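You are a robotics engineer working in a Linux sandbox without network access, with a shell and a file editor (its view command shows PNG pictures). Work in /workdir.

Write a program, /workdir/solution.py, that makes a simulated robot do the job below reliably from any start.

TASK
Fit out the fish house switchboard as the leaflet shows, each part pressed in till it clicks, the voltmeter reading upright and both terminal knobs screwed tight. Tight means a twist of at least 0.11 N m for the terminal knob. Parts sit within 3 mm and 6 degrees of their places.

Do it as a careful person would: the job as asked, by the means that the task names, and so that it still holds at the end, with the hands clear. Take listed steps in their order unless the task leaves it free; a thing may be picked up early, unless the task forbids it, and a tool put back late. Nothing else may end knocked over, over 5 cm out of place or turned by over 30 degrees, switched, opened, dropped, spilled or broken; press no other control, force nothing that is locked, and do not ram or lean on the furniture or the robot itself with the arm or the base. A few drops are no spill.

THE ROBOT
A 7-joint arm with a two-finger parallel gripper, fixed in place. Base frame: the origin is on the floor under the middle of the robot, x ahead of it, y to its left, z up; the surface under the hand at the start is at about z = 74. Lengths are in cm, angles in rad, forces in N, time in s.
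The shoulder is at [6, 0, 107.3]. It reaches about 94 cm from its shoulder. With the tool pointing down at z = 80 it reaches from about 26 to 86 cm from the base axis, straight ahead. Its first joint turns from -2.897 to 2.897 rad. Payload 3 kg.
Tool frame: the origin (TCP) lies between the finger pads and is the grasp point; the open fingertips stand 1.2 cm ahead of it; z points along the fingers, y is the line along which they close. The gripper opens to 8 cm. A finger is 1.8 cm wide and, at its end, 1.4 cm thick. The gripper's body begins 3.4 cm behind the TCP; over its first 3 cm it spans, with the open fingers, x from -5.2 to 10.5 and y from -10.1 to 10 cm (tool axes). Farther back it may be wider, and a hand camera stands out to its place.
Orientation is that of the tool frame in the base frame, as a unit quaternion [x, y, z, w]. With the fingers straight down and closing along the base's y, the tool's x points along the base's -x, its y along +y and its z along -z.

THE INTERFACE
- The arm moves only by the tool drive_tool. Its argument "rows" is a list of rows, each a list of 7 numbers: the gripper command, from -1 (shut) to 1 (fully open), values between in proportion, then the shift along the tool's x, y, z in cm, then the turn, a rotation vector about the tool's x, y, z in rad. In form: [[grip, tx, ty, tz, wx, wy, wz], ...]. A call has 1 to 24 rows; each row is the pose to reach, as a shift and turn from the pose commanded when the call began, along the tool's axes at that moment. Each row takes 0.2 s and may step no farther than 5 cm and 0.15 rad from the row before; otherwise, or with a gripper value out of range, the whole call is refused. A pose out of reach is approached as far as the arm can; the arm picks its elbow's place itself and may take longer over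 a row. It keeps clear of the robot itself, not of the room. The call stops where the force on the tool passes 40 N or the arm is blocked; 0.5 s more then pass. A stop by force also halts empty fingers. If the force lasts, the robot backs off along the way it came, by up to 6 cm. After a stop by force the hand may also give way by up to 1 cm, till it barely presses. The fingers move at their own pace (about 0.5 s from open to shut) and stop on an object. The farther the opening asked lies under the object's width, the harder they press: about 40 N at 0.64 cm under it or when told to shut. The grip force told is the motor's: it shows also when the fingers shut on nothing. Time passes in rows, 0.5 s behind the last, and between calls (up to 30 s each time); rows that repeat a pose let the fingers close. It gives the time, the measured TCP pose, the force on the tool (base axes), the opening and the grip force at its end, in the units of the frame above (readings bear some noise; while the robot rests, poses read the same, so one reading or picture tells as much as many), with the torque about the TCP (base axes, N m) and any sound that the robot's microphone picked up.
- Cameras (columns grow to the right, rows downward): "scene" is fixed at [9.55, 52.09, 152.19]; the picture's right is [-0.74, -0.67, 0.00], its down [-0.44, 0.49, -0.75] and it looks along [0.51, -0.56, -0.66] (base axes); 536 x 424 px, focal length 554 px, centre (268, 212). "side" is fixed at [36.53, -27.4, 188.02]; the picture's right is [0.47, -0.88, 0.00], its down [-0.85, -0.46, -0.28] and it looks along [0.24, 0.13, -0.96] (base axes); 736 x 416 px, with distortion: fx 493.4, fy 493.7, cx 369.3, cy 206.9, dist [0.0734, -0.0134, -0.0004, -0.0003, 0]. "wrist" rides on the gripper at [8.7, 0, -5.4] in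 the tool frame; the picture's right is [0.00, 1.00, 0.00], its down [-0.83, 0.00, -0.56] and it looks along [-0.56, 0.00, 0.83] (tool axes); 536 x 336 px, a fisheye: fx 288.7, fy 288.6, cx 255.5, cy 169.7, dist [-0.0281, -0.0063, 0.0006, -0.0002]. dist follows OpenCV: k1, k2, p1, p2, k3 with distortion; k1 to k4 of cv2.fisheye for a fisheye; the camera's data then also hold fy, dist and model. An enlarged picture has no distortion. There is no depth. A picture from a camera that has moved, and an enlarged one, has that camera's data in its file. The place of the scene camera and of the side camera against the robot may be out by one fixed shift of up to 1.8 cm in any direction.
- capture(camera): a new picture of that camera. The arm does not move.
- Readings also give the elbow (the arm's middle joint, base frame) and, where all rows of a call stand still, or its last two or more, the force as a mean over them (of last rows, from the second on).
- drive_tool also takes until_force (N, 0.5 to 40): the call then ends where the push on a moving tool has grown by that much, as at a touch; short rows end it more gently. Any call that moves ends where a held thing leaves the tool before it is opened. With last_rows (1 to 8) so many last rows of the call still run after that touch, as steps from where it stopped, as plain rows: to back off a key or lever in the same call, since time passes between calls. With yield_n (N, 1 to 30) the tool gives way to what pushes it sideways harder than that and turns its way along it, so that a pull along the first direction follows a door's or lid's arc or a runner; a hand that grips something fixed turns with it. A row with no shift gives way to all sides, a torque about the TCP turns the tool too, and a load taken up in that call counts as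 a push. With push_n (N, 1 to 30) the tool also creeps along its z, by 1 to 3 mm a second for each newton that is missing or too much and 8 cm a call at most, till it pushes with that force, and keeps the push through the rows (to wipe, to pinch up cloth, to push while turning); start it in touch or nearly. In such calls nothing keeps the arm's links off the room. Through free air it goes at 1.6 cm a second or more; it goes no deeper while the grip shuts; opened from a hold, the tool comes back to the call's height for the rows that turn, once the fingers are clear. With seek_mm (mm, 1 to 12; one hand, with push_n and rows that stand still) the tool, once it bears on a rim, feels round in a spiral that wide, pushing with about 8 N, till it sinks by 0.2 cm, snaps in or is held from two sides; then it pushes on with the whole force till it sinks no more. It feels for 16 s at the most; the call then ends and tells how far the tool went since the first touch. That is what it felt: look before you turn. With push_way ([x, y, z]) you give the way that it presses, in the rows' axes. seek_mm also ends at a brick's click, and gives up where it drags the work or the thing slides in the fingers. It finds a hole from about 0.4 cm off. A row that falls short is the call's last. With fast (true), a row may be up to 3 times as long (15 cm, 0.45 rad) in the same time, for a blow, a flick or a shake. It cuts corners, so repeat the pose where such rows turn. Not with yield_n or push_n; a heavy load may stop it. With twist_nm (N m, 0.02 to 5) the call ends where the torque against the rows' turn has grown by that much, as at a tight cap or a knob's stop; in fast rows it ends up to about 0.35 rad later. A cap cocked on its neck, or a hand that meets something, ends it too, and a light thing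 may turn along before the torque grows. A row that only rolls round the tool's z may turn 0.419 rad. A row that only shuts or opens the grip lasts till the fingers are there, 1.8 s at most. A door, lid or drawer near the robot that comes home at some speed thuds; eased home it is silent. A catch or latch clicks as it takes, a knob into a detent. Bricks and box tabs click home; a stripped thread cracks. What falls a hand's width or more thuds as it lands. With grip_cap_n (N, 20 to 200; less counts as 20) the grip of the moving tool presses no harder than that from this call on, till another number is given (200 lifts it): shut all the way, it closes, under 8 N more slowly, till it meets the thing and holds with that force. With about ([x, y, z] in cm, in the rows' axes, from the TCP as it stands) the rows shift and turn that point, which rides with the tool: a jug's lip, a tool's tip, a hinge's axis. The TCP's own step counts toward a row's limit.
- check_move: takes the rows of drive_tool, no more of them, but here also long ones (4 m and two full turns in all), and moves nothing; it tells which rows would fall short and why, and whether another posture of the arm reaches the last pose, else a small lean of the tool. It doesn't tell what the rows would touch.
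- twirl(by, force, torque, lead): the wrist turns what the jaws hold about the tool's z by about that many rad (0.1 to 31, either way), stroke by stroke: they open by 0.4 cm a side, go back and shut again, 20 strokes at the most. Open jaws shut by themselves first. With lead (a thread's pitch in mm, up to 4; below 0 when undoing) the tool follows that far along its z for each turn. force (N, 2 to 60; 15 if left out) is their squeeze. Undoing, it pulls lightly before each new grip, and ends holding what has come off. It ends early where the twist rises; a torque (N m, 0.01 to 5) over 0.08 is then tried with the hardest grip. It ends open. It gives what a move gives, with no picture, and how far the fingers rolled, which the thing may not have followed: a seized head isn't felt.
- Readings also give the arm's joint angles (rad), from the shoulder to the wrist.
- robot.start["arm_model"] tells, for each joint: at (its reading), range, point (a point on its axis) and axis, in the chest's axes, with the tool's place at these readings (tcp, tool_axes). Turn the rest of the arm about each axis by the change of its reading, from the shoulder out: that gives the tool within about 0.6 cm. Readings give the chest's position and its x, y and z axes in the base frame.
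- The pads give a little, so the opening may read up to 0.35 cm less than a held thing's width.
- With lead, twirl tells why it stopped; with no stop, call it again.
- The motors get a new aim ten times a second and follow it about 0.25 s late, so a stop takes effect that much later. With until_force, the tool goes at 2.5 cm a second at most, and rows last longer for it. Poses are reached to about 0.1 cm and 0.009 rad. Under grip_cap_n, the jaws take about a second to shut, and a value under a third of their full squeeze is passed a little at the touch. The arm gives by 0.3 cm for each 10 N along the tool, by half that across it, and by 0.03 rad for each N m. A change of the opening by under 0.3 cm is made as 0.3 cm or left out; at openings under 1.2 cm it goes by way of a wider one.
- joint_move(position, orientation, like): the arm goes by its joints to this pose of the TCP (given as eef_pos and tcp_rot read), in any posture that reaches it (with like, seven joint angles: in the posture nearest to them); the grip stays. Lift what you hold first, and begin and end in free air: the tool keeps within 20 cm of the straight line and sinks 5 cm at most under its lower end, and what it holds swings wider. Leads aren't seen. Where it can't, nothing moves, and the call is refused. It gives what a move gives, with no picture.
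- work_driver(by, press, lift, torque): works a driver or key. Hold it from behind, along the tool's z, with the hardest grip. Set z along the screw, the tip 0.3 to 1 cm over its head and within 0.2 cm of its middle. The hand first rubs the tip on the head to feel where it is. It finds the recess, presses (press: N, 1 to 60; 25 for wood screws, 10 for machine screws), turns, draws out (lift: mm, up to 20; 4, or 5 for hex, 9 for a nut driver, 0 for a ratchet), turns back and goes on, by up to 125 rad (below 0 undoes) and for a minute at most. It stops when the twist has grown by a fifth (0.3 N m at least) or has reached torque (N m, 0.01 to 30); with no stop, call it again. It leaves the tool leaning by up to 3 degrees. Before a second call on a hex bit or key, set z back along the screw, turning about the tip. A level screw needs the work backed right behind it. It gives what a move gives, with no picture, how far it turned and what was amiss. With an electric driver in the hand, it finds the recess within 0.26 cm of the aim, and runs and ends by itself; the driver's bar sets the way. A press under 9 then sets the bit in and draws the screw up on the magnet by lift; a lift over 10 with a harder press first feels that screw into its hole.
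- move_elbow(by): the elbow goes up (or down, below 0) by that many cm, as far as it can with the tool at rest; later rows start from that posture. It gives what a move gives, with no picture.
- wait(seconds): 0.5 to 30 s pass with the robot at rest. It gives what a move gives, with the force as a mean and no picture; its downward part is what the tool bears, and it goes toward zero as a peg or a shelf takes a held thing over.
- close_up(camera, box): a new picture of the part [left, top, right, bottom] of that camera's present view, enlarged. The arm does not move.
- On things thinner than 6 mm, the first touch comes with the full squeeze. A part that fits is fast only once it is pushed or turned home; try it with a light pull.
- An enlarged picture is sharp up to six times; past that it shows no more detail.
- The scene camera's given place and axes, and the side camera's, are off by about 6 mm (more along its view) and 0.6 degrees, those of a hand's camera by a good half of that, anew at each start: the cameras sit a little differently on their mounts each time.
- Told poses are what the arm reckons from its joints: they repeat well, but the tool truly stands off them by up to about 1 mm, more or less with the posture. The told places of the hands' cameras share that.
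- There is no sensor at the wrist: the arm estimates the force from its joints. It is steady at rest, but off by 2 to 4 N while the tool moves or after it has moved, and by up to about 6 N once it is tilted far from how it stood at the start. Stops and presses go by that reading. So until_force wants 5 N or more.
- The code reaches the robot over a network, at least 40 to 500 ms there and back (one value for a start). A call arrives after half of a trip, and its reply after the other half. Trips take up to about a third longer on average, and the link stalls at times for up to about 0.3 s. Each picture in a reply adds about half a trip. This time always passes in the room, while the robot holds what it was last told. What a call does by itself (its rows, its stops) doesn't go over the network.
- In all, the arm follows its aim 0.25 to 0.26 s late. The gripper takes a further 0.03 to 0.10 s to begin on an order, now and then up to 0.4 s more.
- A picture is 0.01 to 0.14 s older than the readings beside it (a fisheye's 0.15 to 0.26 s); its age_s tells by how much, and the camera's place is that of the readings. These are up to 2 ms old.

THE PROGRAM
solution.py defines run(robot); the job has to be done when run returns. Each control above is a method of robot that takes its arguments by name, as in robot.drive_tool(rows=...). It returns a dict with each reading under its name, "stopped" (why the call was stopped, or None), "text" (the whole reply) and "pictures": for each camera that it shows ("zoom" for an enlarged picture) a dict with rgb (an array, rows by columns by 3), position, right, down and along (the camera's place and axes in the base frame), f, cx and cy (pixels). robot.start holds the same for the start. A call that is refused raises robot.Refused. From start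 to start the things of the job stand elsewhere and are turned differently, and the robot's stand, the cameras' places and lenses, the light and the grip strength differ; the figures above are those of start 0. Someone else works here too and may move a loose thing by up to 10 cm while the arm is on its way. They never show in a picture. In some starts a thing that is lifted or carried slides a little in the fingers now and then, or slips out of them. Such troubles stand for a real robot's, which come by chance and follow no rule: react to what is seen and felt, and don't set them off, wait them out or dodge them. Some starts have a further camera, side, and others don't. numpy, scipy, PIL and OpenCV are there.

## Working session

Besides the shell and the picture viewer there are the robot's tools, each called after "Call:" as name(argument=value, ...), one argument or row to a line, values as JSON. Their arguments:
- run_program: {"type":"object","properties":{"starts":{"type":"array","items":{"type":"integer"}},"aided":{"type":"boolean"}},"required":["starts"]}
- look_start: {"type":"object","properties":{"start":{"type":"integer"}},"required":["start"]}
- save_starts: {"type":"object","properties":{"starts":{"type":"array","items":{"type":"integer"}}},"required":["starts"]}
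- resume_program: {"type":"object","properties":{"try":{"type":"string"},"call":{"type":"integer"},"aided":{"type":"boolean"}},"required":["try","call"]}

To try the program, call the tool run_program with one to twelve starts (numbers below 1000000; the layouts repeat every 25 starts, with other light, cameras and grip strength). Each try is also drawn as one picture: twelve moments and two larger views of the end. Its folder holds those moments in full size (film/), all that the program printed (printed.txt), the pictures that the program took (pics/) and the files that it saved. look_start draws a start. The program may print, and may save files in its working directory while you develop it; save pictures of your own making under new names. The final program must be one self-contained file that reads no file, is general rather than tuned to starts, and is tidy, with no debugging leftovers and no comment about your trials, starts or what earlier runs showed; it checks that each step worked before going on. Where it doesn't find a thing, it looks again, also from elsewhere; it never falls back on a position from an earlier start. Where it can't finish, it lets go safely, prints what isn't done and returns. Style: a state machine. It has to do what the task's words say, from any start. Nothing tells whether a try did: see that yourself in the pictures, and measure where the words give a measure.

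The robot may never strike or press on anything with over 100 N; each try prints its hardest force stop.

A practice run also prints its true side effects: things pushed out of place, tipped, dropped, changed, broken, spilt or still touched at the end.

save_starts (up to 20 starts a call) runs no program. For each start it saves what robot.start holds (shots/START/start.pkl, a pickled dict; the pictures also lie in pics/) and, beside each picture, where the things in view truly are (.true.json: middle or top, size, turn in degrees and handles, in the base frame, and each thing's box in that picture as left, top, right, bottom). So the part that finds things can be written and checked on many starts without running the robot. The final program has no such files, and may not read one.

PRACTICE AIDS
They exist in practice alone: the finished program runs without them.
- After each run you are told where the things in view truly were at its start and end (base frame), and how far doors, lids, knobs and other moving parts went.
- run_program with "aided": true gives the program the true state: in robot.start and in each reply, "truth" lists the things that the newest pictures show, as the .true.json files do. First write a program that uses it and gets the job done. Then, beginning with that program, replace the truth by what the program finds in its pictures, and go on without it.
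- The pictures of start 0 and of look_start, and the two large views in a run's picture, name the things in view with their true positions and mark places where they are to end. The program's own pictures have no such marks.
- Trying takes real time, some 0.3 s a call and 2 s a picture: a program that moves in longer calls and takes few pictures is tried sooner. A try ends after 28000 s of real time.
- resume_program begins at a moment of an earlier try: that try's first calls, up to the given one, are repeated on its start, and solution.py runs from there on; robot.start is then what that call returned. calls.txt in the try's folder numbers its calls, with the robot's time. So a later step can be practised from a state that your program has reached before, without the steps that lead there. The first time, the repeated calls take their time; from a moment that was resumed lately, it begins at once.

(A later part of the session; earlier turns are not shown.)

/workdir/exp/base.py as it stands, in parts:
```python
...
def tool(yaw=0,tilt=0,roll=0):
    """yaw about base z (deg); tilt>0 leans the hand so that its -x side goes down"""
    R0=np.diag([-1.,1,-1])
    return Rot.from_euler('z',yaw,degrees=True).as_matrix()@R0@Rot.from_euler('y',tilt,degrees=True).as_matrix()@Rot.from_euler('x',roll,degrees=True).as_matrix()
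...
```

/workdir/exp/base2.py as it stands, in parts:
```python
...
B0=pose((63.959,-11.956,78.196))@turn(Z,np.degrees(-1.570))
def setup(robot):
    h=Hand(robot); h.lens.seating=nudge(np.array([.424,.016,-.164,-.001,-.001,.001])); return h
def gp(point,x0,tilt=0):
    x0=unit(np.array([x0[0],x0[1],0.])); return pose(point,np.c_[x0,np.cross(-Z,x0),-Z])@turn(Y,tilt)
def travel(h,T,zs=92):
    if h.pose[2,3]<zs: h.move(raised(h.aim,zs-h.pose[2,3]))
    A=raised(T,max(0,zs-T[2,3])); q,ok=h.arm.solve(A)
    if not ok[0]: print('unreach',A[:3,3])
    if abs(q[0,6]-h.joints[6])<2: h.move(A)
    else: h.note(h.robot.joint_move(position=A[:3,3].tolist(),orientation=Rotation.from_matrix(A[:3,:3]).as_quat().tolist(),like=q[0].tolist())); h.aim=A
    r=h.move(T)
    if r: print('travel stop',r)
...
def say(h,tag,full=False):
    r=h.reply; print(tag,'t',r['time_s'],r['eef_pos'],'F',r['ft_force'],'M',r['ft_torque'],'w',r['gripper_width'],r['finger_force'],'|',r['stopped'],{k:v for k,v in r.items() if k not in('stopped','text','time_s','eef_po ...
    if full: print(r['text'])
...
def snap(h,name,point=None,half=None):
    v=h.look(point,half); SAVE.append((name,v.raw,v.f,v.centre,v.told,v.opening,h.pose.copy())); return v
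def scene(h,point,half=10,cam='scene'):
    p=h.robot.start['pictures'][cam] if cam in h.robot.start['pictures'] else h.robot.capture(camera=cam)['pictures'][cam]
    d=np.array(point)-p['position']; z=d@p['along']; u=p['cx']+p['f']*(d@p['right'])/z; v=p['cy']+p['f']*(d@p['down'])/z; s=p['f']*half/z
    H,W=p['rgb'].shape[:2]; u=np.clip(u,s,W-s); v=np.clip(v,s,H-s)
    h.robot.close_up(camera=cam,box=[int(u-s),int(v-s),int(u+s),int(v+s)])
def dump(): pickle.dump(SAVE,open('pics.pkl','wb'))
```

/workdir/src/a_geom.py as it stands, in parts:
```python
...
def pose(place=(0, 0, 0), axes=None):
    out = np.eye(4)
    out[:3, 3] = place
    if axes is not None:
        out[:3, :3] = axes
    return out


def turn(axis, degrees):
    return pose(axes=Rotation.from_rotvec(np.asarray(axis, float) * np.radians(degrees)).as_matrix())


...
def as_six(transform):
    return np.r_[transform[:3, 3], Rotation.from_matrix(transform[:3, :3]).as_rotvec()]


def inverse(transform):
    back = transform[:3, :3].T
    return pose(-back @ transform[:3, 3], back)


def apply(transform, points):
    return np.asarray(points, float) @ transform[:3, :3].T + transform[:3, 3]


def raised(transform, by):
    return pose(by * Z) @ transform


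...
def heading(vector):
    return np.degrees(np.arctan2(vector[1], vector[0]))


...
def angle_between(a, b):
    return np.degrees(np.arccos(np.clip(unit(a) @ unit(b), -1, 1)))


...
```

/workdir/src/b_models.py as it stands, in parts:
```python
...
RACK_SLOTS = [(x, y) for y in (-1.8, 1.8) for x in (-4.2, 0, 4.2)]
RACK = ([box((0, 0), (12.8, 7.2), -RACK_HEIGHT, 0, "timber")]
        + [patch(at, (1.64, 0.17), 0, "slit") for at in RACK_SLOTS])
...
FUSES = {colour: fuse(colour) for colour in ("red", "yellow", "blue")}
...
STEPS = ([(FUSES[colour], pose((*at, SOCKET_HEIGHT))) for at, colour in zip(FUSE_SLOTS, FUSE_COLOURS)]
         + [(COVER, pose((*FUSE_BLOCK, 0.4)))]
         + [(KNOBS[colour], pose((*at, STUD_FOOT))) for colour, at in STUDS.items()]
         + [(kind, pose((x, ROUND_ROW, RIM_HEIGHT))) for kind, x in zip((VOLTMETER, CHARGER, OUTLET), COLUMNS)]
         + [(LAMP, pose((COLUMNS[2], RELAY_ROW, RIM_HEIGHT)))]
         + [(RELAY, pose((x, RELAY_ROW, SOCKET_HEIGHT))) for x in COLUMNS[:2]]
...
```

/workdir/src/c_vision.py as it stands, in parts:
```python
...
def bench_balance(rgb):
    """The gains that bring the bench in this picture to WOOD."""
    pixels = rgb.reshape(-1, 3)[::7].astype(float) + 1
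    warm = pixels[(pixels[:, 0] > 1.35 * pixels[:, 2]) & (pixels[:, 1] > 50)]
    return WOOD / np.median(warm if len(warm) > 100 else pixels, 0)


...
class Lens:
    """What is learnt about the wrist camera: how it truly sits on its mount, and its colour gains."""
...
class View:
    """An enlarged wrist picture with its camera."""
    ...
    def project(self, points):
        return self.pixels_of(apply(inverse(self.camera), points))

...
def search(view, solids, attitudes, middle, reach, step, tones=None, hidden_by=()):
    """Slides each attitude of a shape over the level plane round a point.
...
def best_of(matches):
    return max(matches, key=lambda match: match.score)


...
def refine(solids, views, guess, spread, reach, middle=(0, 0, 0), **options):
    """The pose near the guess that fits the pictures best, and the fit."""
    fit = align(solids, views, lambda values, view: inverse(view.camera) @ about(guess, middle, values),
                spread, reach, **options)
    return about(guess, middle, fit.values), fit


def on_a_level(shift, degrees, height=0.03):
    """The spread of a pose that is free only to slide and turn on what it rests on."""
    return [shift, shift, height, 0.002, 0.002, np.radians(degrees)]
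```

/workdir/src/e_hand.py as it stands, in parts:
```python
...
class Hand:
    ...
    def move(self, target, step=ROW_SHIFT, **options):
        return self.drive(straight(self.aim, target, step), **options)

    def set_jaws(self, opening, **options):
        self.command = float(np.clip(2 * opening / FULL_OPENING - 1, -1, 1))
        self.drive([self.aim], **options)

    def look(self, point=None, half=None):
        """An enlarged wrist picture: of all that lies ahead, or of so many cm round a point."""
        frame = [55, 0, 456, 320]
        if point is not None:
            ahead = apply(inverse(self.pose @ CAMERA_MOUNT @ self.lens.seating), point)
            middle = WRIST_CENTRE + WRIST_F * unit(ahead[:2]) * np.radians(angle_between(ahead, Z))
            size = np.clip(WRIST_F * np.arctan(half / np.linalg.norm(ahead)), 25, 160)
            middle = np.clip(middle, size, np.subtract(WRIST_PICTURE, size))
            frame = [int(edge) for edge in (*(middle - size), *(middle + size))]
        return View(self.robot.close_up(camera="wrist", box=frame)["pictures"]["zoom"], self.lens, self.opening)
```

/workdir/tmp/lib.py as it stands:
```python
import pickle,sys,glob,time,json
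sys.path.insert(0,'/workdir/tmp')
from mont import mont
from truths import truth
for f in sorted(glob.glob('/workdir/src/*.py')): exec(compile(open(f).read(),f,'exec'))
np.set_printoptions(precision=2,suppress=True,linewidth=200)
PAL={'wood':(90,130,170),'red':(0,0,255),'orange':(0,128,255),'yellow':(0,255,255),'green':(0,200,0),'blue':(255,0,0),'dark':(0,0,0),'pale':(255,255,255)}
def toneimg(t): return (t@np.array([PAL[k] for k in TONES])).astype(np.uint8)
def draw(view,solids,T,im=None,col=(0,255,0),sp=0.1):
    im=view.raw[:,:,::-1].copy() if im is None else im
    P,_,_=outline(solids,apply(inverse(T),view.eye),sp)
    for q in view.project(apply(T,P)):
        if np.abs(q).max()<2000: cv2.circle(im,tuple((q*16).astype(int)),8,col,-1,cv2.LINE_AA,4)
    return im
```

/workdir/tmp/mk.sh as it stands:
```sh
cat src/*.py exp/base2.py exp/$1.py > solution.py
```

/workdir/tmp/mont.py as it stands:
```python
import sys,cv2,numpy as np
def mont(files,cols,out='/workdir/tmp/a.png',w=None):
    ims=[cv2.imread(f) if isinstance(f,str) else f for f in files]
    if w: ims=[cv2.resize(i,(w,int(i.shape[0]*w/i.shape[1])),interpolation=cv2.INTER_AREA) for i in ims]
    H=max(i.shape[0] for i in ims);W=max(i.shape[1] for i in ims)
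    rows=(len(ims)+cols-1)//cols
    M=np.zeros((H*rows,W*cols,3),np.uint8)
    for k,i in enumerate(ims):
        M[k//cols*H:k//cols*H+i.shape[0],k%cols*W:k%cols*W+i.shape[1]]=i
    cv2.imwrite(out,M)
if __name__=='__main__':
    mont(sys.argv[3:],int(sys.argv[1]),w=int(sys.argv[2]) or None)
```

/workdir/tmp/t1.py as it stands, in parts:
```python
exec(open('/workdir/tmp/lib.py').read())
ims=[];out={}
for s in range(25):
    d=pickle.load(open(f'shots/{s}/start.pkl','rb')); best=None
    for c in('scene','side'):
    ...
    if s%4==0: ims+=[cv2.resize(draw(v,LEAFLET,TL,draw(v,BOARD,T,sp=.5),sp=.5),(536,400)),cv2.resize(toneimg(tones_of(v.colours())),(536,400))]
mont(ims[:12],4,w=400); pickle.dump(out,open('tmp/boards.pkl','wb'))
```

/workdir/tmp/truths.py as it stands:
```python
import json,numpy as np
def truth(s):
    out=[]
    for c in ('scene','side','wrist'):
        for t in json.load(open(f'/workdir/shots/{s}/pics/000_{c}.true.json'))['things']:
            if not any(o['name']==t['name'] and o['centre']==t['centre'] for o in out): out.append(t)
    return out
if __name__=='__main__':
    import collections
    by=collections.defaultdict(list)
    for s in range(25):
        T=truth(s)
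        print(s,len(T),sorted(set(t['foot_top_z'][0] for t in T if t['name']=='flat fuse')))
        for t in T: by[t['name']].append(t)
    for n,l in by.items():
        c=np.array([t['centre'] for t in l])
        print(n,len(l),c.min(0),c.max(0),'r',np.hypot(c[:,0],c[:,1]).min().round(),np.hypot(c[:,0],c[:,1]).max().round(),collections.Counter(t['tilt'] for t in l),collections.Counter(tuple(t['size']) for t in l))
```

```bash
cd /workdir; cut -c1-250 runs/011_start0/printed.txt
```

```text
start [-0.1  -0.6  -0.3   0.    0.   -0.11] [-0.1  -0.7  -0.4   0.    0.   -0.11] [ 0.11 -0.79 -0.69  0.01  0.01 -0.14]
big [-0.39 -0.41  0.28 -0.08  0.22  0.03] [-0.25 -0.43  0.08 -0.08  0.22  0.25] [ 0.08 -0.08  0.02 -0.07  0.16  0.19]
big [-0.21 -0.91 -0.86 -0.11  0.02  0.17] [-0.81 -0.19 -0.16 -0.09  0.13 -0.06] [-0.41 -0.22 -0.4  -0.07  0.04 -0.06]
big [ 0.1  -0.06 -0.53  0.15 -0.07 -0.2 ] [-0.04 -0.05 -0.43  0.11  0.04  0.16] [ 0.49 -0.09 -0.83  0.01 -0.07  0.01]
big [ 0.26 -1.02 -0.03 -0.11 -0.03 -0.18] [ 0.35 -0.75 -0.13  0.    0.   -0.18] [ 0.9  -0.48 -0.3   0.03  0.02 -0.25]
small [ 0.36 -0.55  0.27  0.    0.   -0.18] [ 0.4  -0.42 -0.13  0.    0.   -0.18] [ 0.56 -0.31 -0.54  0.   -0.01 -0.25]
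small [ 0.32 -0.55 -0.16  0.    0.   -0.18] [ 0.46 -0.38  0.04  0.    0.   -0.18] [ 0.4  -0.28 -0.45  0.03  0.01 -0.25]
small [-0.05 -0.23  0.39  0.    0.   -0.18] [-0.05 -0.23  0.39  0.    0.   -0.18] [ 0.16 -0.21 -0.01  0.02  0.   -0.25]
small [ 0.39 -0.78  0.13  0.    0.   -0.18] [ 0.39 -0.78  0.23  0.    0.   -0.18] [ 0.92 -0.74  0.24  0.02  0.01 -0.24]
small [ 0.06 -0.66 -0.11  0.    0.   -0.18] [ 0.06 -0.66 -0.11  0.    0.   -0.18] [ 0.5  -0.68 -0.2   0.02  0.01 -0.24]
small [ 0.44 -0.15 -0.54  0.11  0.03 -0.29] [ 0.44 -0.15 -0.34  0.    0.   -0.18] [ 0.69  0.43 -0.65  0.03 -0.01 -0.25]
down [ 0.58 -0.2  -0.44  0.    0.   -0.18] [ 0.58 -0.2  -0.54  0.    0.   -0.18] [ 0.74  0.13 -0.74  0.   -0.   -0.24]
down [ 0.57 -0.42 -0.34  0.    0.   -0.18] [ 0.57 -0.42 -0.44  0.    0.   -0.18] [ 0.44 -0.18 -0.73  0.03  0.01 -0.24]
down [ 0.44 -0.6  -0.44  0.    0.   -0.18] [ 0.44 -0.6  -0.64  0.    0.   -0.18] [ 0.65 -0.6  -0.64  0.04  0.   -0.25]
down [ 0.71 -0.69 -0.54  0.    0.   -0.18] [ 0.62 -0.73 -0.74  0.    0.   -0.18] [ 1.05 -0.52 -0.73  0.03  0.01 -0.25]
tilt [-0.16  0.6   0.11  0.13  0.1  -0.13] [-0.11  0.4  -0.16  0.13  0.1  -0.13] [-0.09  0.08 -0.38  0.19  0.01 -0.24]
small [ 0.38  0.32 -0.44  0.13  0.1  -0.13] [ 0.38  0.32 -0.44  0.13  0.1  -0.13] [ 0.35  0.01 -0.75  0.19  0.01 -0.24]
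small [-0.41 -0.14 -0.53  0.13  0.1  -0.13] [-0.35 -0.24 -0.45  0.13  0.1  -0.13] [-0.55 -0.28 -0.63  0.19  0.01 -0.23]
small [-0.52  0.44  0.13  0.13  0.1  -0.13] [-0.38  0.34  0.16  0.13  0.1  -0.13] [-0.66  0.08 -0.33  0.2   0.01 -0.22]
small [-0.1   0.73 -0.19  0.13  0.1  -0.13] [-0.04  0.73 -0.11  0.13  0.1  -0.13] [ 0.03  0.61 -0.26  0.18  0.01 -0.23]
down [-0.09  0.43  0.53  0.13  0.1  -0.13] [-0.14  0.43  0.45  0.13  0.1  -0.13] [-0.05  0.58 -0.02  0.19  0.03 -0.22]
down [-0.24  0.33 -0.22  0.13  0.1  -0.13] [-0.3   0.23 -0.3   0.13  0.1  -0.13] [-0.3   0.   -0.72  0.19  0.03 -0.23]
down [-0.4   0.63 -0.1   0.13  0.1  -0.13] [-0.54  0.53 -0.13  0.13  0.1  -0.13] [-0.22  0.1  -0.44  0.18  0.01 -0.23]
USB charger [59.71 25.46 76.6 ] 27.44571368143286 0.73803294 0.9584798 [0.02 0.01 0.02 0.   0.   0.02]
at t 82.1 [59.73, 25.45, 77.96] F [1.8, 0.4, 1.3] M [0.1, 0.23, 0.06] w 5.51 0.0 | None {}
shut t 83.7 [59.71, 25.44, 77.96] F [1.7, 0.6, 1.4] M [0.13, 0.21, 0.03] w 3.43 39.8 | None {'mean force': [1.68, 0.57, 1.54]}
up t 84.8 [59.61, 25.45, 85.91] F [0.8, -0.1, -0.9] M [0.22, 0.11, -0.03] w 3.43 39.6 | None {}
in t 92.2 [69.78, -6.15, 80.26] F [1.0, 0.3, 0.8] M [0.17, 0.1, 0.02] w 3.43 39.7 | None {}
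0.36 t 93.1 [69.78, -6.15, 80.14] F [0.8, 0.5, 1.1] M [0.15, 0.01, 0.08] w 3.43 39.6 | None {}
0.25 t 94.0 [69.79, -6.16, 80.03] F [0.9, 0.4, 1.2] M [0.06, 0.01, 0.09] w 3.43 40.3 | None {}
0.17 t 94.8 [69.78, -6.15, 79.95] F [0.7, 1.1, 1.5] M [-0.13, 0.04, 0.13] w 3.43 40.1 | None {}
0.15 t 95.7 [69.79, -6.16, 79.93] F [0.5, 1.0, 3.5] M [-0.1, 0.06, 0.13] w 3.43 39.9 | None {}
0.14 t 96.6 [69.79, -6.16, 79.92] F [0.7, 1.1, 4.1] M [-0.1, 0.04, 0.12] w 3.43 40.2 | None {}
0.14 t 97.5 [69.8, -6.16, 79.92] F [0.0, 1.1, 6.1] M [-0.1, 0.05, 0.13] w 3.43 39.9 | None {}
0.14 t 98.4 [69.82, -6.17, 79.92] F [-1.0, 1.0, 8.3] M [-0.08, 0.09, 0.13] w 3.43 40.3 | None {}
0.14 t 99.2 [69.81, -6.17, 79.92] F [-0.3, 0.1, 9.8] M [-0.11, 0.08, 0.13] w 3.43 39.7 | None {}
0.14 t 100.1 [69.81, -6.17, 79.92] F [-1.2, 0.1, 11.8] M [-0.11, 0.1, 0.13] w 3.43 39.7 | None {}
0.13 t 101.0 [69.81, -6.17, 79.91] F [-2.1, 0.1, 13.8] M [-0.11, 0.12, 0.13] w 3.43 40.1 | None {}
0.13 t 101.9 [69.82, -6.17, 79.91] F [-3.1, 0.2, 15.9] M [-0.11, 0.13, 0.13] w 3.43 39.7 | None {}
0.13 t 102.8 [69.82, -6.17, 79.91] F [-4.0, 0.2, 18.0] M [-0.11, 0.16, 0.15] w 3.43 39.8 | None {}
0.13 t 103.7 [69.82, -6.18, 79.91] F [-4.9, 0.3, 20.0] M [-0.11, 0.18, 0.15] w 3.43 39.8 | None {}
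0.12 t 104.6 [69.82, -6.18, 79.9] F [-5.9, 0.3, 22.1] M [-0.1, 0.2, 0.14] w 3.43 40.2 | None {}
0.12 t 105.5 [69.82, -6.19, 79.9] F [-6.9, 0.5, 24.2] M [-0.1, 0.21, 0.14] w 3.43 39.9 | None {}
0.12 t 106.3 [69.83, -6.19, 79.9] F [-7.8, 0.6, 26.3] M [-0.11, 0.23, 0.13] w 3.43 39.6 | None {}
0.12 t 107.2 [69.84, -6.19, 79.9] F [-8.8, 0.7, 28.3] M [-0.11, 0.24, 0.13] w 3.43 40.2 | None {}
0.12 t 108.1 [69.84, -6.19, 79.9] F [-9.9, 0.8, 30.3] M [-0.11, 0.24, 0.13] w 3.43 39.6 | None {}
0.03 t 109.0 [69.79, -6.19, 79.81] F [-10.8, 0.8, 30.8] M [0.0, 0.29, 0.07] w 3.43 39.7 | None {'heard': 'snap'}
0.03 t 109.9 [69.79, -6.19, 79.81] F [-11.3, 0.9, 33.2] M [-0.02, 0.31, 0.08] w 3.43 39.9 | None {}
0.03 t 110.8 [69.79, -6.19, 79.81] F [-11.4, 1.0, 34.5] M [0.01, 0.33, 0.07] w 3.43 40.1 | None {}
0.02 t 111.7 [69.79, -6.19, 79.8] F [-11.8, 0.9, 36.6] M [0.05, 0.45, 0.06] w 3.43 39.9 | None {}
pull t 112.8 [69.78, -6.19, 79.8] F [4.1, -0.2, 1.8] M [-0.04, 0.09, 0.06] w 3.43 40.1 | None {}
pull t 113.7 [69.78, -6.19, 79.8] F [4.9, -0.2, -0.4] M [-0.07, 0.06, 0.07] w 3.43 39.7 | None {}
pull t 114.6 [69.78, -6.19, 79.8] F [6.8, -0.3, -4.5] M [-0.08, 0.01, 0.07] w 3.43 40.4 | None {}
pull t 115.5 [69.78, -6.19, 79.8] F [7.7, -0.4, -6.5] M [-0.09, 0.0, 0.08] w 3.43 40.3 | None {}
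pull t 116.4 [69.78, -6.19, 79.8] F [9.7, -0.5, -10.6] M [-0.1, -0.03, 0.07] w 3.43 39.8 | None {}
```

```bash
cd /workdir
cat > exp/e8.py <<'EOF'
def fit_at(h,kind,rest,p,yaws,z=74,half=3):
    v=snap(h,'pre',(*p,z+.5),half)
    m=best_of(search(v,kind.solids,[pose((0,0,z))@turn(Z,a)@kind.rests[rest] for a in yaws],np.array([*p,z+0.4]),1,0.04))
    P,f=refine(kind.solids,[v],m.pose,on_a_level(.3,10),.15,middle=kind.middle); print(kind.name,apply(P,kind.middle),heading(P[:3,0]),m.share,f.support,f.doubt)
    return P
def held(h,kind,inh):
    v=snap(h,'held',apply(h.aim@inh,kind.middle),1.6)
    P2,f=refine(kind.solids,[v],v.tool@inh,[.1,.1,.1,.05,.05,.05],.12,middle=kind.middle,spacing=.05); d=as_six(inverse(v.tool@inh)@P2); print('inhand',d[:3]*10,np.degrees(d[3:]),f.support,f.doubt*[10,10,10,57,57,57])
    return inverse(v.tool)@P2
def run(robot):
    h=setup(robot)
    G=gp((49.2,-38.5,89.6),-X,34); travel(h,G)
    v=snap(h,'rack',(54,-38.5,75.8),9); h.lens.gains=bench_balance(v.raw)
    m=best_of(search(v,RACK,[pose((0,0,75.8))@turn(Z,a) for a in range(-110,-70,2)],np.array([54,-38.5,75.8]),3,0.06))
    R,f=refine(RACK,[v],m.pose,on_a_level(.3,3),.15); print('rack',R[:3,3],heading(R[:3,0]),m.share,f.support,f.doubt)
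    kind=FUSES['yellow']; p=(36.9,-34.1)
    h.set_jaws(3.2); travel(h,gp((*p,80),-X,10))
    P=fit_at(h,kind,1,p,range(0,360,10))
    A=apply(P,(0,0,0.85)); A[2]=74.0
    G=gp(A,-P[:3,2],50)@pose((0.9,0,-1.2))
    travel(h,raised(G,3)); v=snap(h,'over',A,2)
    P,f=refine(kind.solids,[v],P,on_a_level(.3,10),.15,middle=kind.middle);print(apply(P,kind.middle),heading(P[:3,0]),f.support,f.doubt)
    A=apply(P,(0,0,0.85)); A[2]=74.0
    G=gp(A,-P[:3,2],50)@pose((0.9,0,-1.2))
    h.move(raised(G,0.25)); say(h,'near')
    for i in range(9):
        h.move(raised(h.aim,-0.07)); say(h,'aim %.2f is %.2f'%(h.aim[2,3]-G[2,3],h.pose[2,3]-G[2,3]))
        if h.force[2]>5: break
    G=raised(G,h.pose[2,3]-G[2,3]+0.04); h.move(G); say(h,'G'); v=snap(h,'at',A,1.6)
    h.set_jaws(0); say(h,'shut'); inh=inverse(v.tool)@P
    held(h,kind,inh)
    h.move(raised(h.aim,5)); say(h,'up'); inh2=held(h,kind,inh)
    S=R@pose((*RACK_SLOTS[1],0))
    opts=[S@turn(Z,a)@inverse(inh) for a in (0,180)]
    T=min(opts,key=lambda t:angle_between(t[:3,0]*[1,1,0],-X))
    travel(h,raised(T,2)); say(h,'over'); held(h,kind,inh);v=snap(h,'slot',S[:3,3],2); print('tool err',as_six(inverse(h.aim)@v.tool)*10)
    h.move(raised(T,0.8))
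    for i in range(9):
        h.move(raised(h.aim,-0.1)); say(h,'aim %.2f is %.2f'%(h.aim[2,3]-T[2,3],h.pose[2,3]-T[2,3]))
        if h.force[2]>4: break
    snap(h,'in',S[:3,3],2); scene(h,S[:3,3],8)
    h.move(raised(h.aim,0.2)); h.set_jaws(3.2); snap(h,'rel',S[:3,3],2); h.move(h.aim@pose((0,0,-4)))
    G=gp(apply(S,(0,0,1.4)),R[:3,0]*np.sign(-R[1,0])); h.set_jaws(1.8); travel(h,raised(G,3)); v=snap(h,'stand',S[:3,3],2)
    P,f=refine(kind.solids,[v],S,[.1,.1,.1,.1,.03,.05],.15);d=as_six(inverse(S)@P);print(d[:3]*10,np.degrees(d[3:]),f.support,f.doubt)
    h.move(G); h.set_jaws(0); say(h,'shut'); inh=inverse(G)@S; h.move(raised(G,4)); inh2=held(h,kind,inh)
    S=B0@STEPS[1][1]
    T=min([S@turn(Z,a)@inverse(inh2) for a in (0,180)],key=lambda t:angle_between(t[:3,0],G[:3,0]))
    travel(h,raised(T,1.2)); snap(h,'overslot',S[:3,3],2); h.move(raised(T,.7))
    for i in range(22):
        h.move(raised(h.aim,-0.15)); say(h,'aim %.2f is %.2f'%(h.aim[2,3]-T[2,3],h.pose[2,3]-T[2,3]))
        if h.force[2]>34 or 'heard' in h.reply: break
    h.move(T); h.set_jaws(1.5); h.move(raised(T,4)); snap(h,'after',S[:3,3],3)
    dump()
EOF
sh tmp/mk.sh e8
```

```text
(no output)
```

Call:
run_program(
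  starts=[0],
)

```text
start 0: the program ran to its end; ended at 81 s after 80 calls; force stops 0; side effects: none; picture: runs/012_start0/film.png
truly, at the start (base frame, cm): flat fuse middle [78.1, -4.2, 74.2], turned -166.0 degrees; flat fuse middle [48.3, -33.3, 74.2], turned 114.0 degrees; flat fuse middle [45.8, -25.9, 74.2], turned 135.0 degrees; flat fuse middle [60.9, -29.1, 74.2], turned -113.0 degrees; flat fuse middle [36.9, -34.1, 74.2], turned 130.0 degrees; flat fuse middle [43.3, -31.7, 74.2], turned 55.0 degrees; fuse cover middle [75.9, -32.7, 75.2], turned -67.0 degrees; cube relay middle [46.9, 8.7, 75.4], turned -149.0 degrees; cube relay middle [78.0, 18.3, 75.4], turned 0.0 degrees; rocker switch middle [46.2, -0.1, 75.2], turned -107.0 degrees; rocker switch middle [68.6, 14.0, 75.2], turned 137.0 degrees; rocker switch middle [51.8, -26.7, 75.2], turned 37.0 degrees; voltmeter middle [79.3, 3.4, 75.8], turned 41.0 degrees; usb charger middle [59.8, 25.5, 75.8], turned -153.0 degrees; power outlet middle [59.8, 5.4, 75.8], turned -8.0 degrees; dome lamp middle [87.9, 25.1, 75.7], turned -157.0 degrees
truly, at the end (base frame, cm): 
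}
aim 0.30 is 0.34 t 41.6 [53.64, -36.35, 77.46] F [1.0, 0.8, 0.0] M [0.11, -0.2, -0.1] w 1.7 39.9 | None {}
aim 0.20 is 0.23 t 42.5 [53.65, -36.36, 77.35] F [0.8, 0.6, 0.0] M [0.08, -0.11, -0.06] w 1.7 39.7 | None {}
aim 0.10 is 0.19 t 43.4 [53.66, -36.37, 77.31] F [1.0, 0.7, 1.9] M [0.11, -0.17, -0.05] w 1.7 39.7 | None {}
aim 0.00 is 0.19 t 44.3 [53.66, -36.37, 77.31] F [1.8, 0.7, 4.1] M [0.11, -0.18, -0.05] w 1.7 39.5 | None {}
[-0.12  0.35  0.13] [-0.35 -0.76  0.12] 0.27983713 [0.04 0.07 0.08 0.07 0.03 0.03]
shut t 57.1 [54.87, -35.97, 77.28] F [0.2, -0.2, 1.7] M [0.2, 0.18, -0.05] w 0.37 39.7 | None {'mean force': [0.41, 0.01, 1.13]}
inhand [ 0.11 -0.04 -0.13] [-0.02  0.12 -0.05] 0.07315627 [0.68 0.94 0.94 2.83 2.83 2.71]
aim 0.55 is 0.58 t 64.4 [63.59, -22.49, 81.59] F [0.8, 0.0, 0.8] M [0.06, -0.07, 0.05] w 0.37 40.0 | None {}
aim 0.40 is 0.41 t 65.2 [63.59, -22.48, 81.42] F [0.7, 0.5, 0.9] M [-0.03, 0.05, -0.05] w 0.37 40.1 | None {}
aim 0.25 is 0.26 t 66.1 [63.59, -22.48, 81.27] F [0.6, 0.3, 1.2] M [-0.11, -0.05, -0.03] w 0.37 40.3 | None {}
aim 0.10 is 0.12 t 67.0 [63.61, -22.49, 81.13] F [0.6, 0.2, 1.3] M [0.07, -0.03, 0.06] w 0.37 39.7 | None {}
aim -0.05 is 0.06 t 67.9 [63.61, -22.49, 81.07] F [0.2, 0.6, 3.0] M [0.1, 0.06, -0.01] w 0.37 40.5 | None {}
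aim -0.20 is 0.06 t 68.8 [63.61, -22.5, 81.07] F [-0.5, 0.7, 5.9] M [0.14, 0.07, -0.02] w 0.37 39.9 | None {}
aim -0.35 is 0.06 t 69.6 [63.63, -22.5, 81.07] F [-2.0, 1.1, 10.1] M [0.17, 0.1, 0.0] w 0.37 40.1 | None {}
aim -0.50 is 0.05 t 70.6 [63.66, -22.51, 81.06] F [-2.5, 1.2, 12.2] M [0.21, 0.12, 0.01] w 0.37 40.0 | None {}
aim -0.65 is 0.05 t 71.4 [63.66, -22.51, 81.06] F [-2.8, 0.5, 15.4] M [0.22, 0.14, 0.01] w 0.37 40.0 | None {}
aim -0.80 is 0.05 t 72.3 [63.66, -22.51, 81.06] F [-3.7, 0.6, 17.7] M [0.24, 0.13, 0.01] w 0.37 40.3 | None {}
aim -0.95 is 0.04 t 73.2 [63.66, -22.5, 81.05] F [-5.4, 1.2, 21.9] M [0.29, 0.17, 0.02] w 0.37 40.1 | None {}
aim -1.10 is 0.04 t 74.1 [63.7, -22.51, 81.05] F [-5.4, 1.1, 23.2] M [0.28, 0.07, 0.05] w 0.37 39.9 | None {}
aim -1.25 is 0.05 t 75.0 [63.76, -22.57, 81.06] F [-5.1, 2.1, 26.8] M [0.22, 0.0, 0.05] w 0.37 39.9 | None {}
aim -1.40 is 0.05 t 75.8 [63.78, -22.59, 81.06] F [-5.3, 2.1, 28.3] M [-0.19, -0.01, 0.1] w 0.37 40.2 | None {}
aim -1.55 is 0.04 t 76.7 [63.79, -22.59, 81.05] F [-6.8, 2.8, 32.3] M [0.19, 0.02, 0.01] w 0.37 40.0 | None {}
aim -1.70 is 0.04 t 77.6 [63.8, -22.59, 81.05] F [-8.0, 3.5, 34.8] M [0.25, 0.03, 0.09] w 0.37 39.8 | None {}
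```

```bash
cd /workdir; cut -c1-250 runs/012_start0/printed.txt;python3 tmp/mont.py 5 320 runs/012_start0/pics/*zoom*.png
```

```text
rack [ 56.62 -35.49  75.8 ] -73.8972545302804 -0.31347725 0.062849045 [0.05 0.15 0.03 0.   0.   0.01]
yellow fuse [ 37.38 -33.6   74.24] -50.150798445783536 0.67015064 0.56097347 [0.03 0.02 0.03 0.   0.   0.03]
[ 37.31 -33.65  74.24] -50.72129968778926 0.67933303 [0.01 0.02 0.03 0.   0.   0.02]
near t 17.8 [36.59, -34.22, 75.7] F [-0.2, -0.6, 0.4] M [0.24, -0.04, -0.22] w 3.2 0.1 | None {}
aim 0.18 is 0.18 t 18.7 [36.64, -34.24, 75.64] F [-0.8, 0.5, 0.2] M [0.2, -0.14, -0.21] w 3.2 0.0 | None {}
aim 0.11 is 0.10 t 19.6 [36.59, -34.24, 75.56] F [-0.7, 0.7, 0.2] M [0.14, -0.22, -0.2] w 3.2 0.0 | None {}
aim 0.04 is 0.11 t 20.4 [36.59, -34.24, 75.57] F [-0.7, 0.7, 0.2] M [0.15, -0.22, -0.2] w 3.2 0.2 | None {}
aim -0.03 is 0.02 t 21.3 [36.6, -34.24, 75.48] F [-0.7, 0.5, 0.4] M [0.17, -0.16, -0.25] w 3.2 0.2 | None {}
aim -0.10 is 0.01 t 22.2 [36.6, -34.25, 75.47] F [-1.0, 1.1, 3.4] M [0.18, -0.15, -0.28] w 3.23 0.4 | None {}
aim -0.17 is 0.01 t 23.1 [36.6, -34.25, 75.47] F [-0.9, 1.1, 3.3] M [0.19, -0.16, -0.28] w 3.23 0.7 | None {}
aim -0.24 is 0.01 t 24.0 [36.6, -34.25, 75.47] F [-1.4, 2.0, 6.7] M [0.2, -0.16, -0.27] w 3.23 0.5 | None {}
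G t 24.9 [36.61, -34.25, 75.57] F [-0.8, 0.7, -0.1] M [0.24, -0.13, -0.19] w 3.2 0.1 | None {}
shut t 26.2 [36.61, -34.24, 75.57] F [-0.7, 0.6, -0.2] M [0.25, -0.14, -0.19] w 1.7 39.8 | None {'mean force': [-0.75, 0.61, -0.17]}
inhand [-0.01  0.17 -0.12] [ 0.39  0.01 -0.01] 0.55497444 [0.55 0.67 0.93 2.68 2.59 1.35]
up t 27.6 [36.53, -34.25, 80.56] F [-0.4, -0.2, -1.7] M [0.39, -0.09, -0.18] w 1.7 40.0 | None {}
inhand [ 0.02 -0.08  0.01] [-0.02  0.26 -0.01] 0.5546631 [0.53 0.65 0.9  2.74 2.68 1.23]
over t 35.8 [53.64, -36.33, 79.06] F [1.0, 0.4, -0.7] M [0.16, -0.14, -0.17] w 1.7 40.1 | None {}
inhand [ 0.09 -0.18 -0.48] [-0.15 -0.15  0.01] 0.5680365 [0.93 0.43 0.14 1.48 2.49 2.84]
tool err [ 0.29  0.22  0.09 -0.01  0.01 -0.03]
aim 0.70 is 0.71 t 38.1 [53.63, -36.33, 77.83] F [0.7, 0.8, 0.3] M [0.07, -0.09, -0.08] w 1.7 40.6 | None {}
aim 0.60 is 0.62 t 39.0 [53.63, -36.32, 77.74] F [0.8, 0.9, 0.6] M [0.16, -0.09, -0.13] w 1.7 40.2 | None {}
aim 0.50 is 0.54 t 39.9 [53.64, -36.34, 77.66] F [0.8, 0.7, 0.4] M [0.12, -0.12, -0.03] w 1.7 40.1 | None {}
aim 0.40 is 0.42 t 40.8 [53.63, -36.35, 77.54] F [0.7, 1.0, 0.0] M [0.09, -0.11, -0.1] w 1.7 39.8 | None {}
aim 0.30 is 0.34 t 41.6 [53.64, -36.35, 77.46] F [1.0, 0.8, 0.0] M [0.11, -0.2, -0.1] w 1.7 39.9 | None {}
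aim 0.20 is 0.23 t 42.5 [53.65, -36.36, 77.35] F [0.8, 0.6, 0.0] M [0.08, -0.11, -0.06] w 1.7 39.7 | None {}
aim 0.10 is 0.19 t 43.4 [53.66, -36.37, 77.31] F [1.0, 0.7, 1.9] M [0.11, -0.17, -0.05] w 1.7 39.7 | None {}
aim 0.00 is 0.19 t 44.3 [53.66, -36.37, 77.31] F [1.8, 0.7, 4.1] M [0.11, -0.18, -0.05] w 1.7 39.5 | None {}
[-0.12  0.35  0.13] [-0.35 -0.76  0.12] 0.27983713 [0.04 0.07 0.08 0.07 0.03 0.03]
shut t 57.1 [54.87, -35.97, 77.28] F [0.2, -0.2, 1.7] M [0.2, 0.18, -0.05] w 0.37 39.7 | None {'mean force': [0.41, 0.01, 1.13]}
inhand [ 0.11 -0.04 -0.13] [-0.02  0.12 -0.05] 0.07315627 [0.68 0.94 0.94 2.83 2.83 2.71]
aim 0.55 is 0.58 t 64.4 [63.59, -22.49, 81.59] F [0.8, 0.0, 0.8] M [0.06, -0.07, 0.05] w 0.37 40.0 | None {}
aim 0.40 is 0.41 t 65.2 [63.59, -22.48, 81.42] F [0.7, 0.5, 0.9] M [-0.03, 0.05, -0.05] w 0.37 40.1 | None {}
aim 0.25 is 0.26 t 66.1 [63.59, -22.48, 81.27] F [0.6, 0.3, 1.2] M [-0.11, -0.05, -0.03] w 0.37 40.3 | None {}
aim 0.10 is 0.12 t 67.0 [63.61, -22.49, 81.13] F [0.6, 0.2, 1.3] M [0.07, -0.03, 0.06] w 0.37 39.7 | None {}
aim -0.05 is 0.06 t 67.9 [63.61, -22.49, 81.07] F [0.2, 0.6, 3.0] M [0.1, 0.06, -0.01] w 0.37 40.5 | None {}
aim -0.20 is 0.06 t 68.8 [63.61, -22.5, 81.07] F [-0.5, 0.7, 5.9] M [0.14, 0.07, -0.02] w 0.37 39.9 | None {}
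aim -0.35 is 0.06 t 69.6 [63.63, -22.5, 81.07] F [-2.0, 1.1, 10.1] M [0.17, 0.1, 0.0] w 0.37 40.1 | None {}
aim -0.50 is 0.05 t 70.6 [63.66, -22.51, 81.06] F [-2.5, 1.2, 12.2] M [0.21, 0.12, 0.01] w 0.37 40.0 | None {}
aim -0.65 is 0.05 t 71.4 [63.66, -22.51, 81.06] F [-2.8, 0.5, 15.4] M [0.22, 0.14, 0.01] w 0.37 40.0 | None {}
aim -0.80 is 0.05 t 72.3 [63.66, -22.51, 81.06] F [-3.7, 0.6, 17.7] M [0.24, 0.13, 0.01] w 0.37 40.3 | None {}
aim -0.95 is 0.04 t 73.2 [63.66, -22.5, 81.05] F [-5.4, 1.2, 21.9] M [0.29, 0.17, 0.02] w 0.37 40.1 | None {}
aim -1.10 is 0.04 t 74.1 [63.7, -22.51, 81.05] F [-5.4, 1.1, 23.2] M [0.28, 0.07, 0.05] w 0.37 39.9 | None {}
aim -1.25 is 0.05 t 75.0 [63.76, -22.57, 81.06] F [-5.1, 2.1, 26.8] M [0.22, 0.0, 0.05] w 0.37 39.9 | None {}
aim -1.40 is 0.05 t 75.8 [63.78, -22.59, 81.06] F [-5.3, 2.1, 28.3] M [-0.19, -0.01, 0.1] w 0.37 40.2 | None {}
aim -1.55 is 0.04 t 76.7 [63.79, -22.59, 81.05] F [-6.8, 2.8, 32.3] M [0.19, 0.02, 0.01] w 0.37 40.0 | None {}
aim -1.70 is 0.04 t 77.6 [63.8, -22.59, 81.05] F [-8.0, 3.5, 34.8] M [0.25, 0.03, 0.09] w 0.37 39.8 | None {}
```

View /workdir/tmp/a.png

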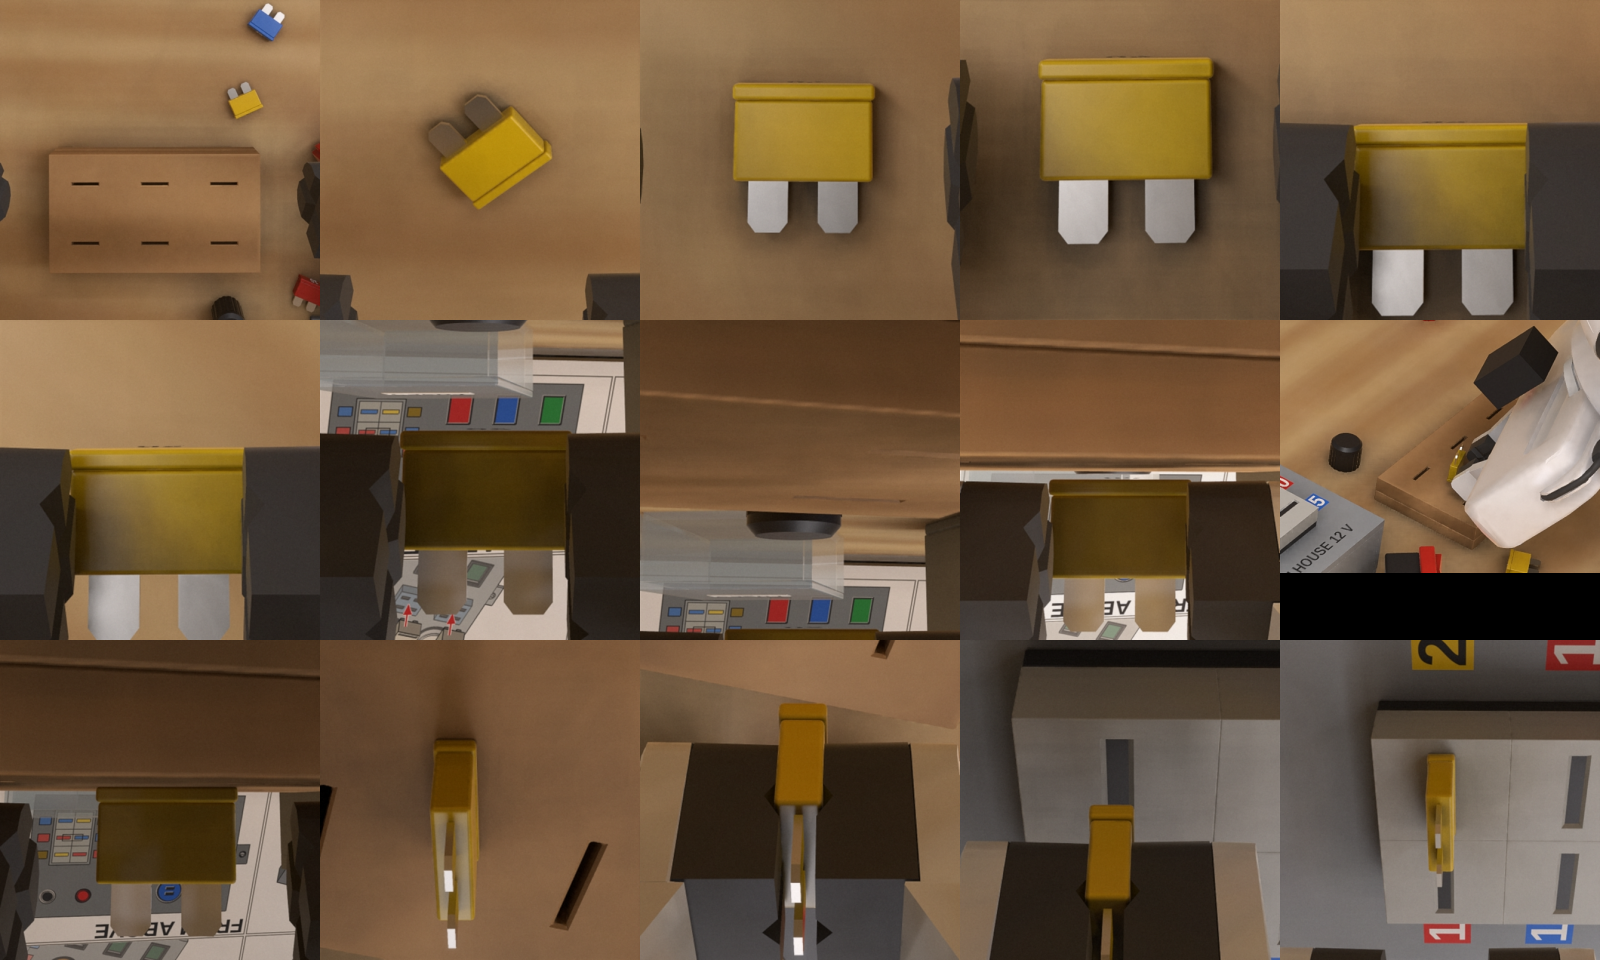

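```bash
cd /workdir
cat > tmp/t2.py <<'EOF'
exec(open('/workdir/tmp/lib.py').read())
Bs=pickle.load(open('tmp/boards.pkl','rb')); ims=[]
for s in range(25):
    d=pickle.load(open(f'shots/{s}/start.pkl','rb')); T=Bs[s]
    p=dict(d['pictures']['side' if s not in () else 'scene'])
    K=np.array([[p['f'],0,p['cx']],[0,p['f'],p['cy']],[0,0,1]]); p['rgb']=cv2.undistort(p['rgb'],K,p['dist'])
    v=View(p,Lens(),8)
    xs,ys=np.meshgrid(np.arange(-55,55,.28),np.arange(35,-40,-.28))
    w=v.project(apply(T,np.stack([xs,ys,xs*0-3.5],-1))).astype(np.float32)
    im=cv2.remap(p['rgb'][:,:,::-1],w,None,cv2.INTER_CUBIC); cv2.putText(im,str(s),(3,15),0,.55,(0,255,0),2); ims.append(im)
mont(ims,5)
EOF
python3 tmp/t2.py
```

```text
(no output)
```

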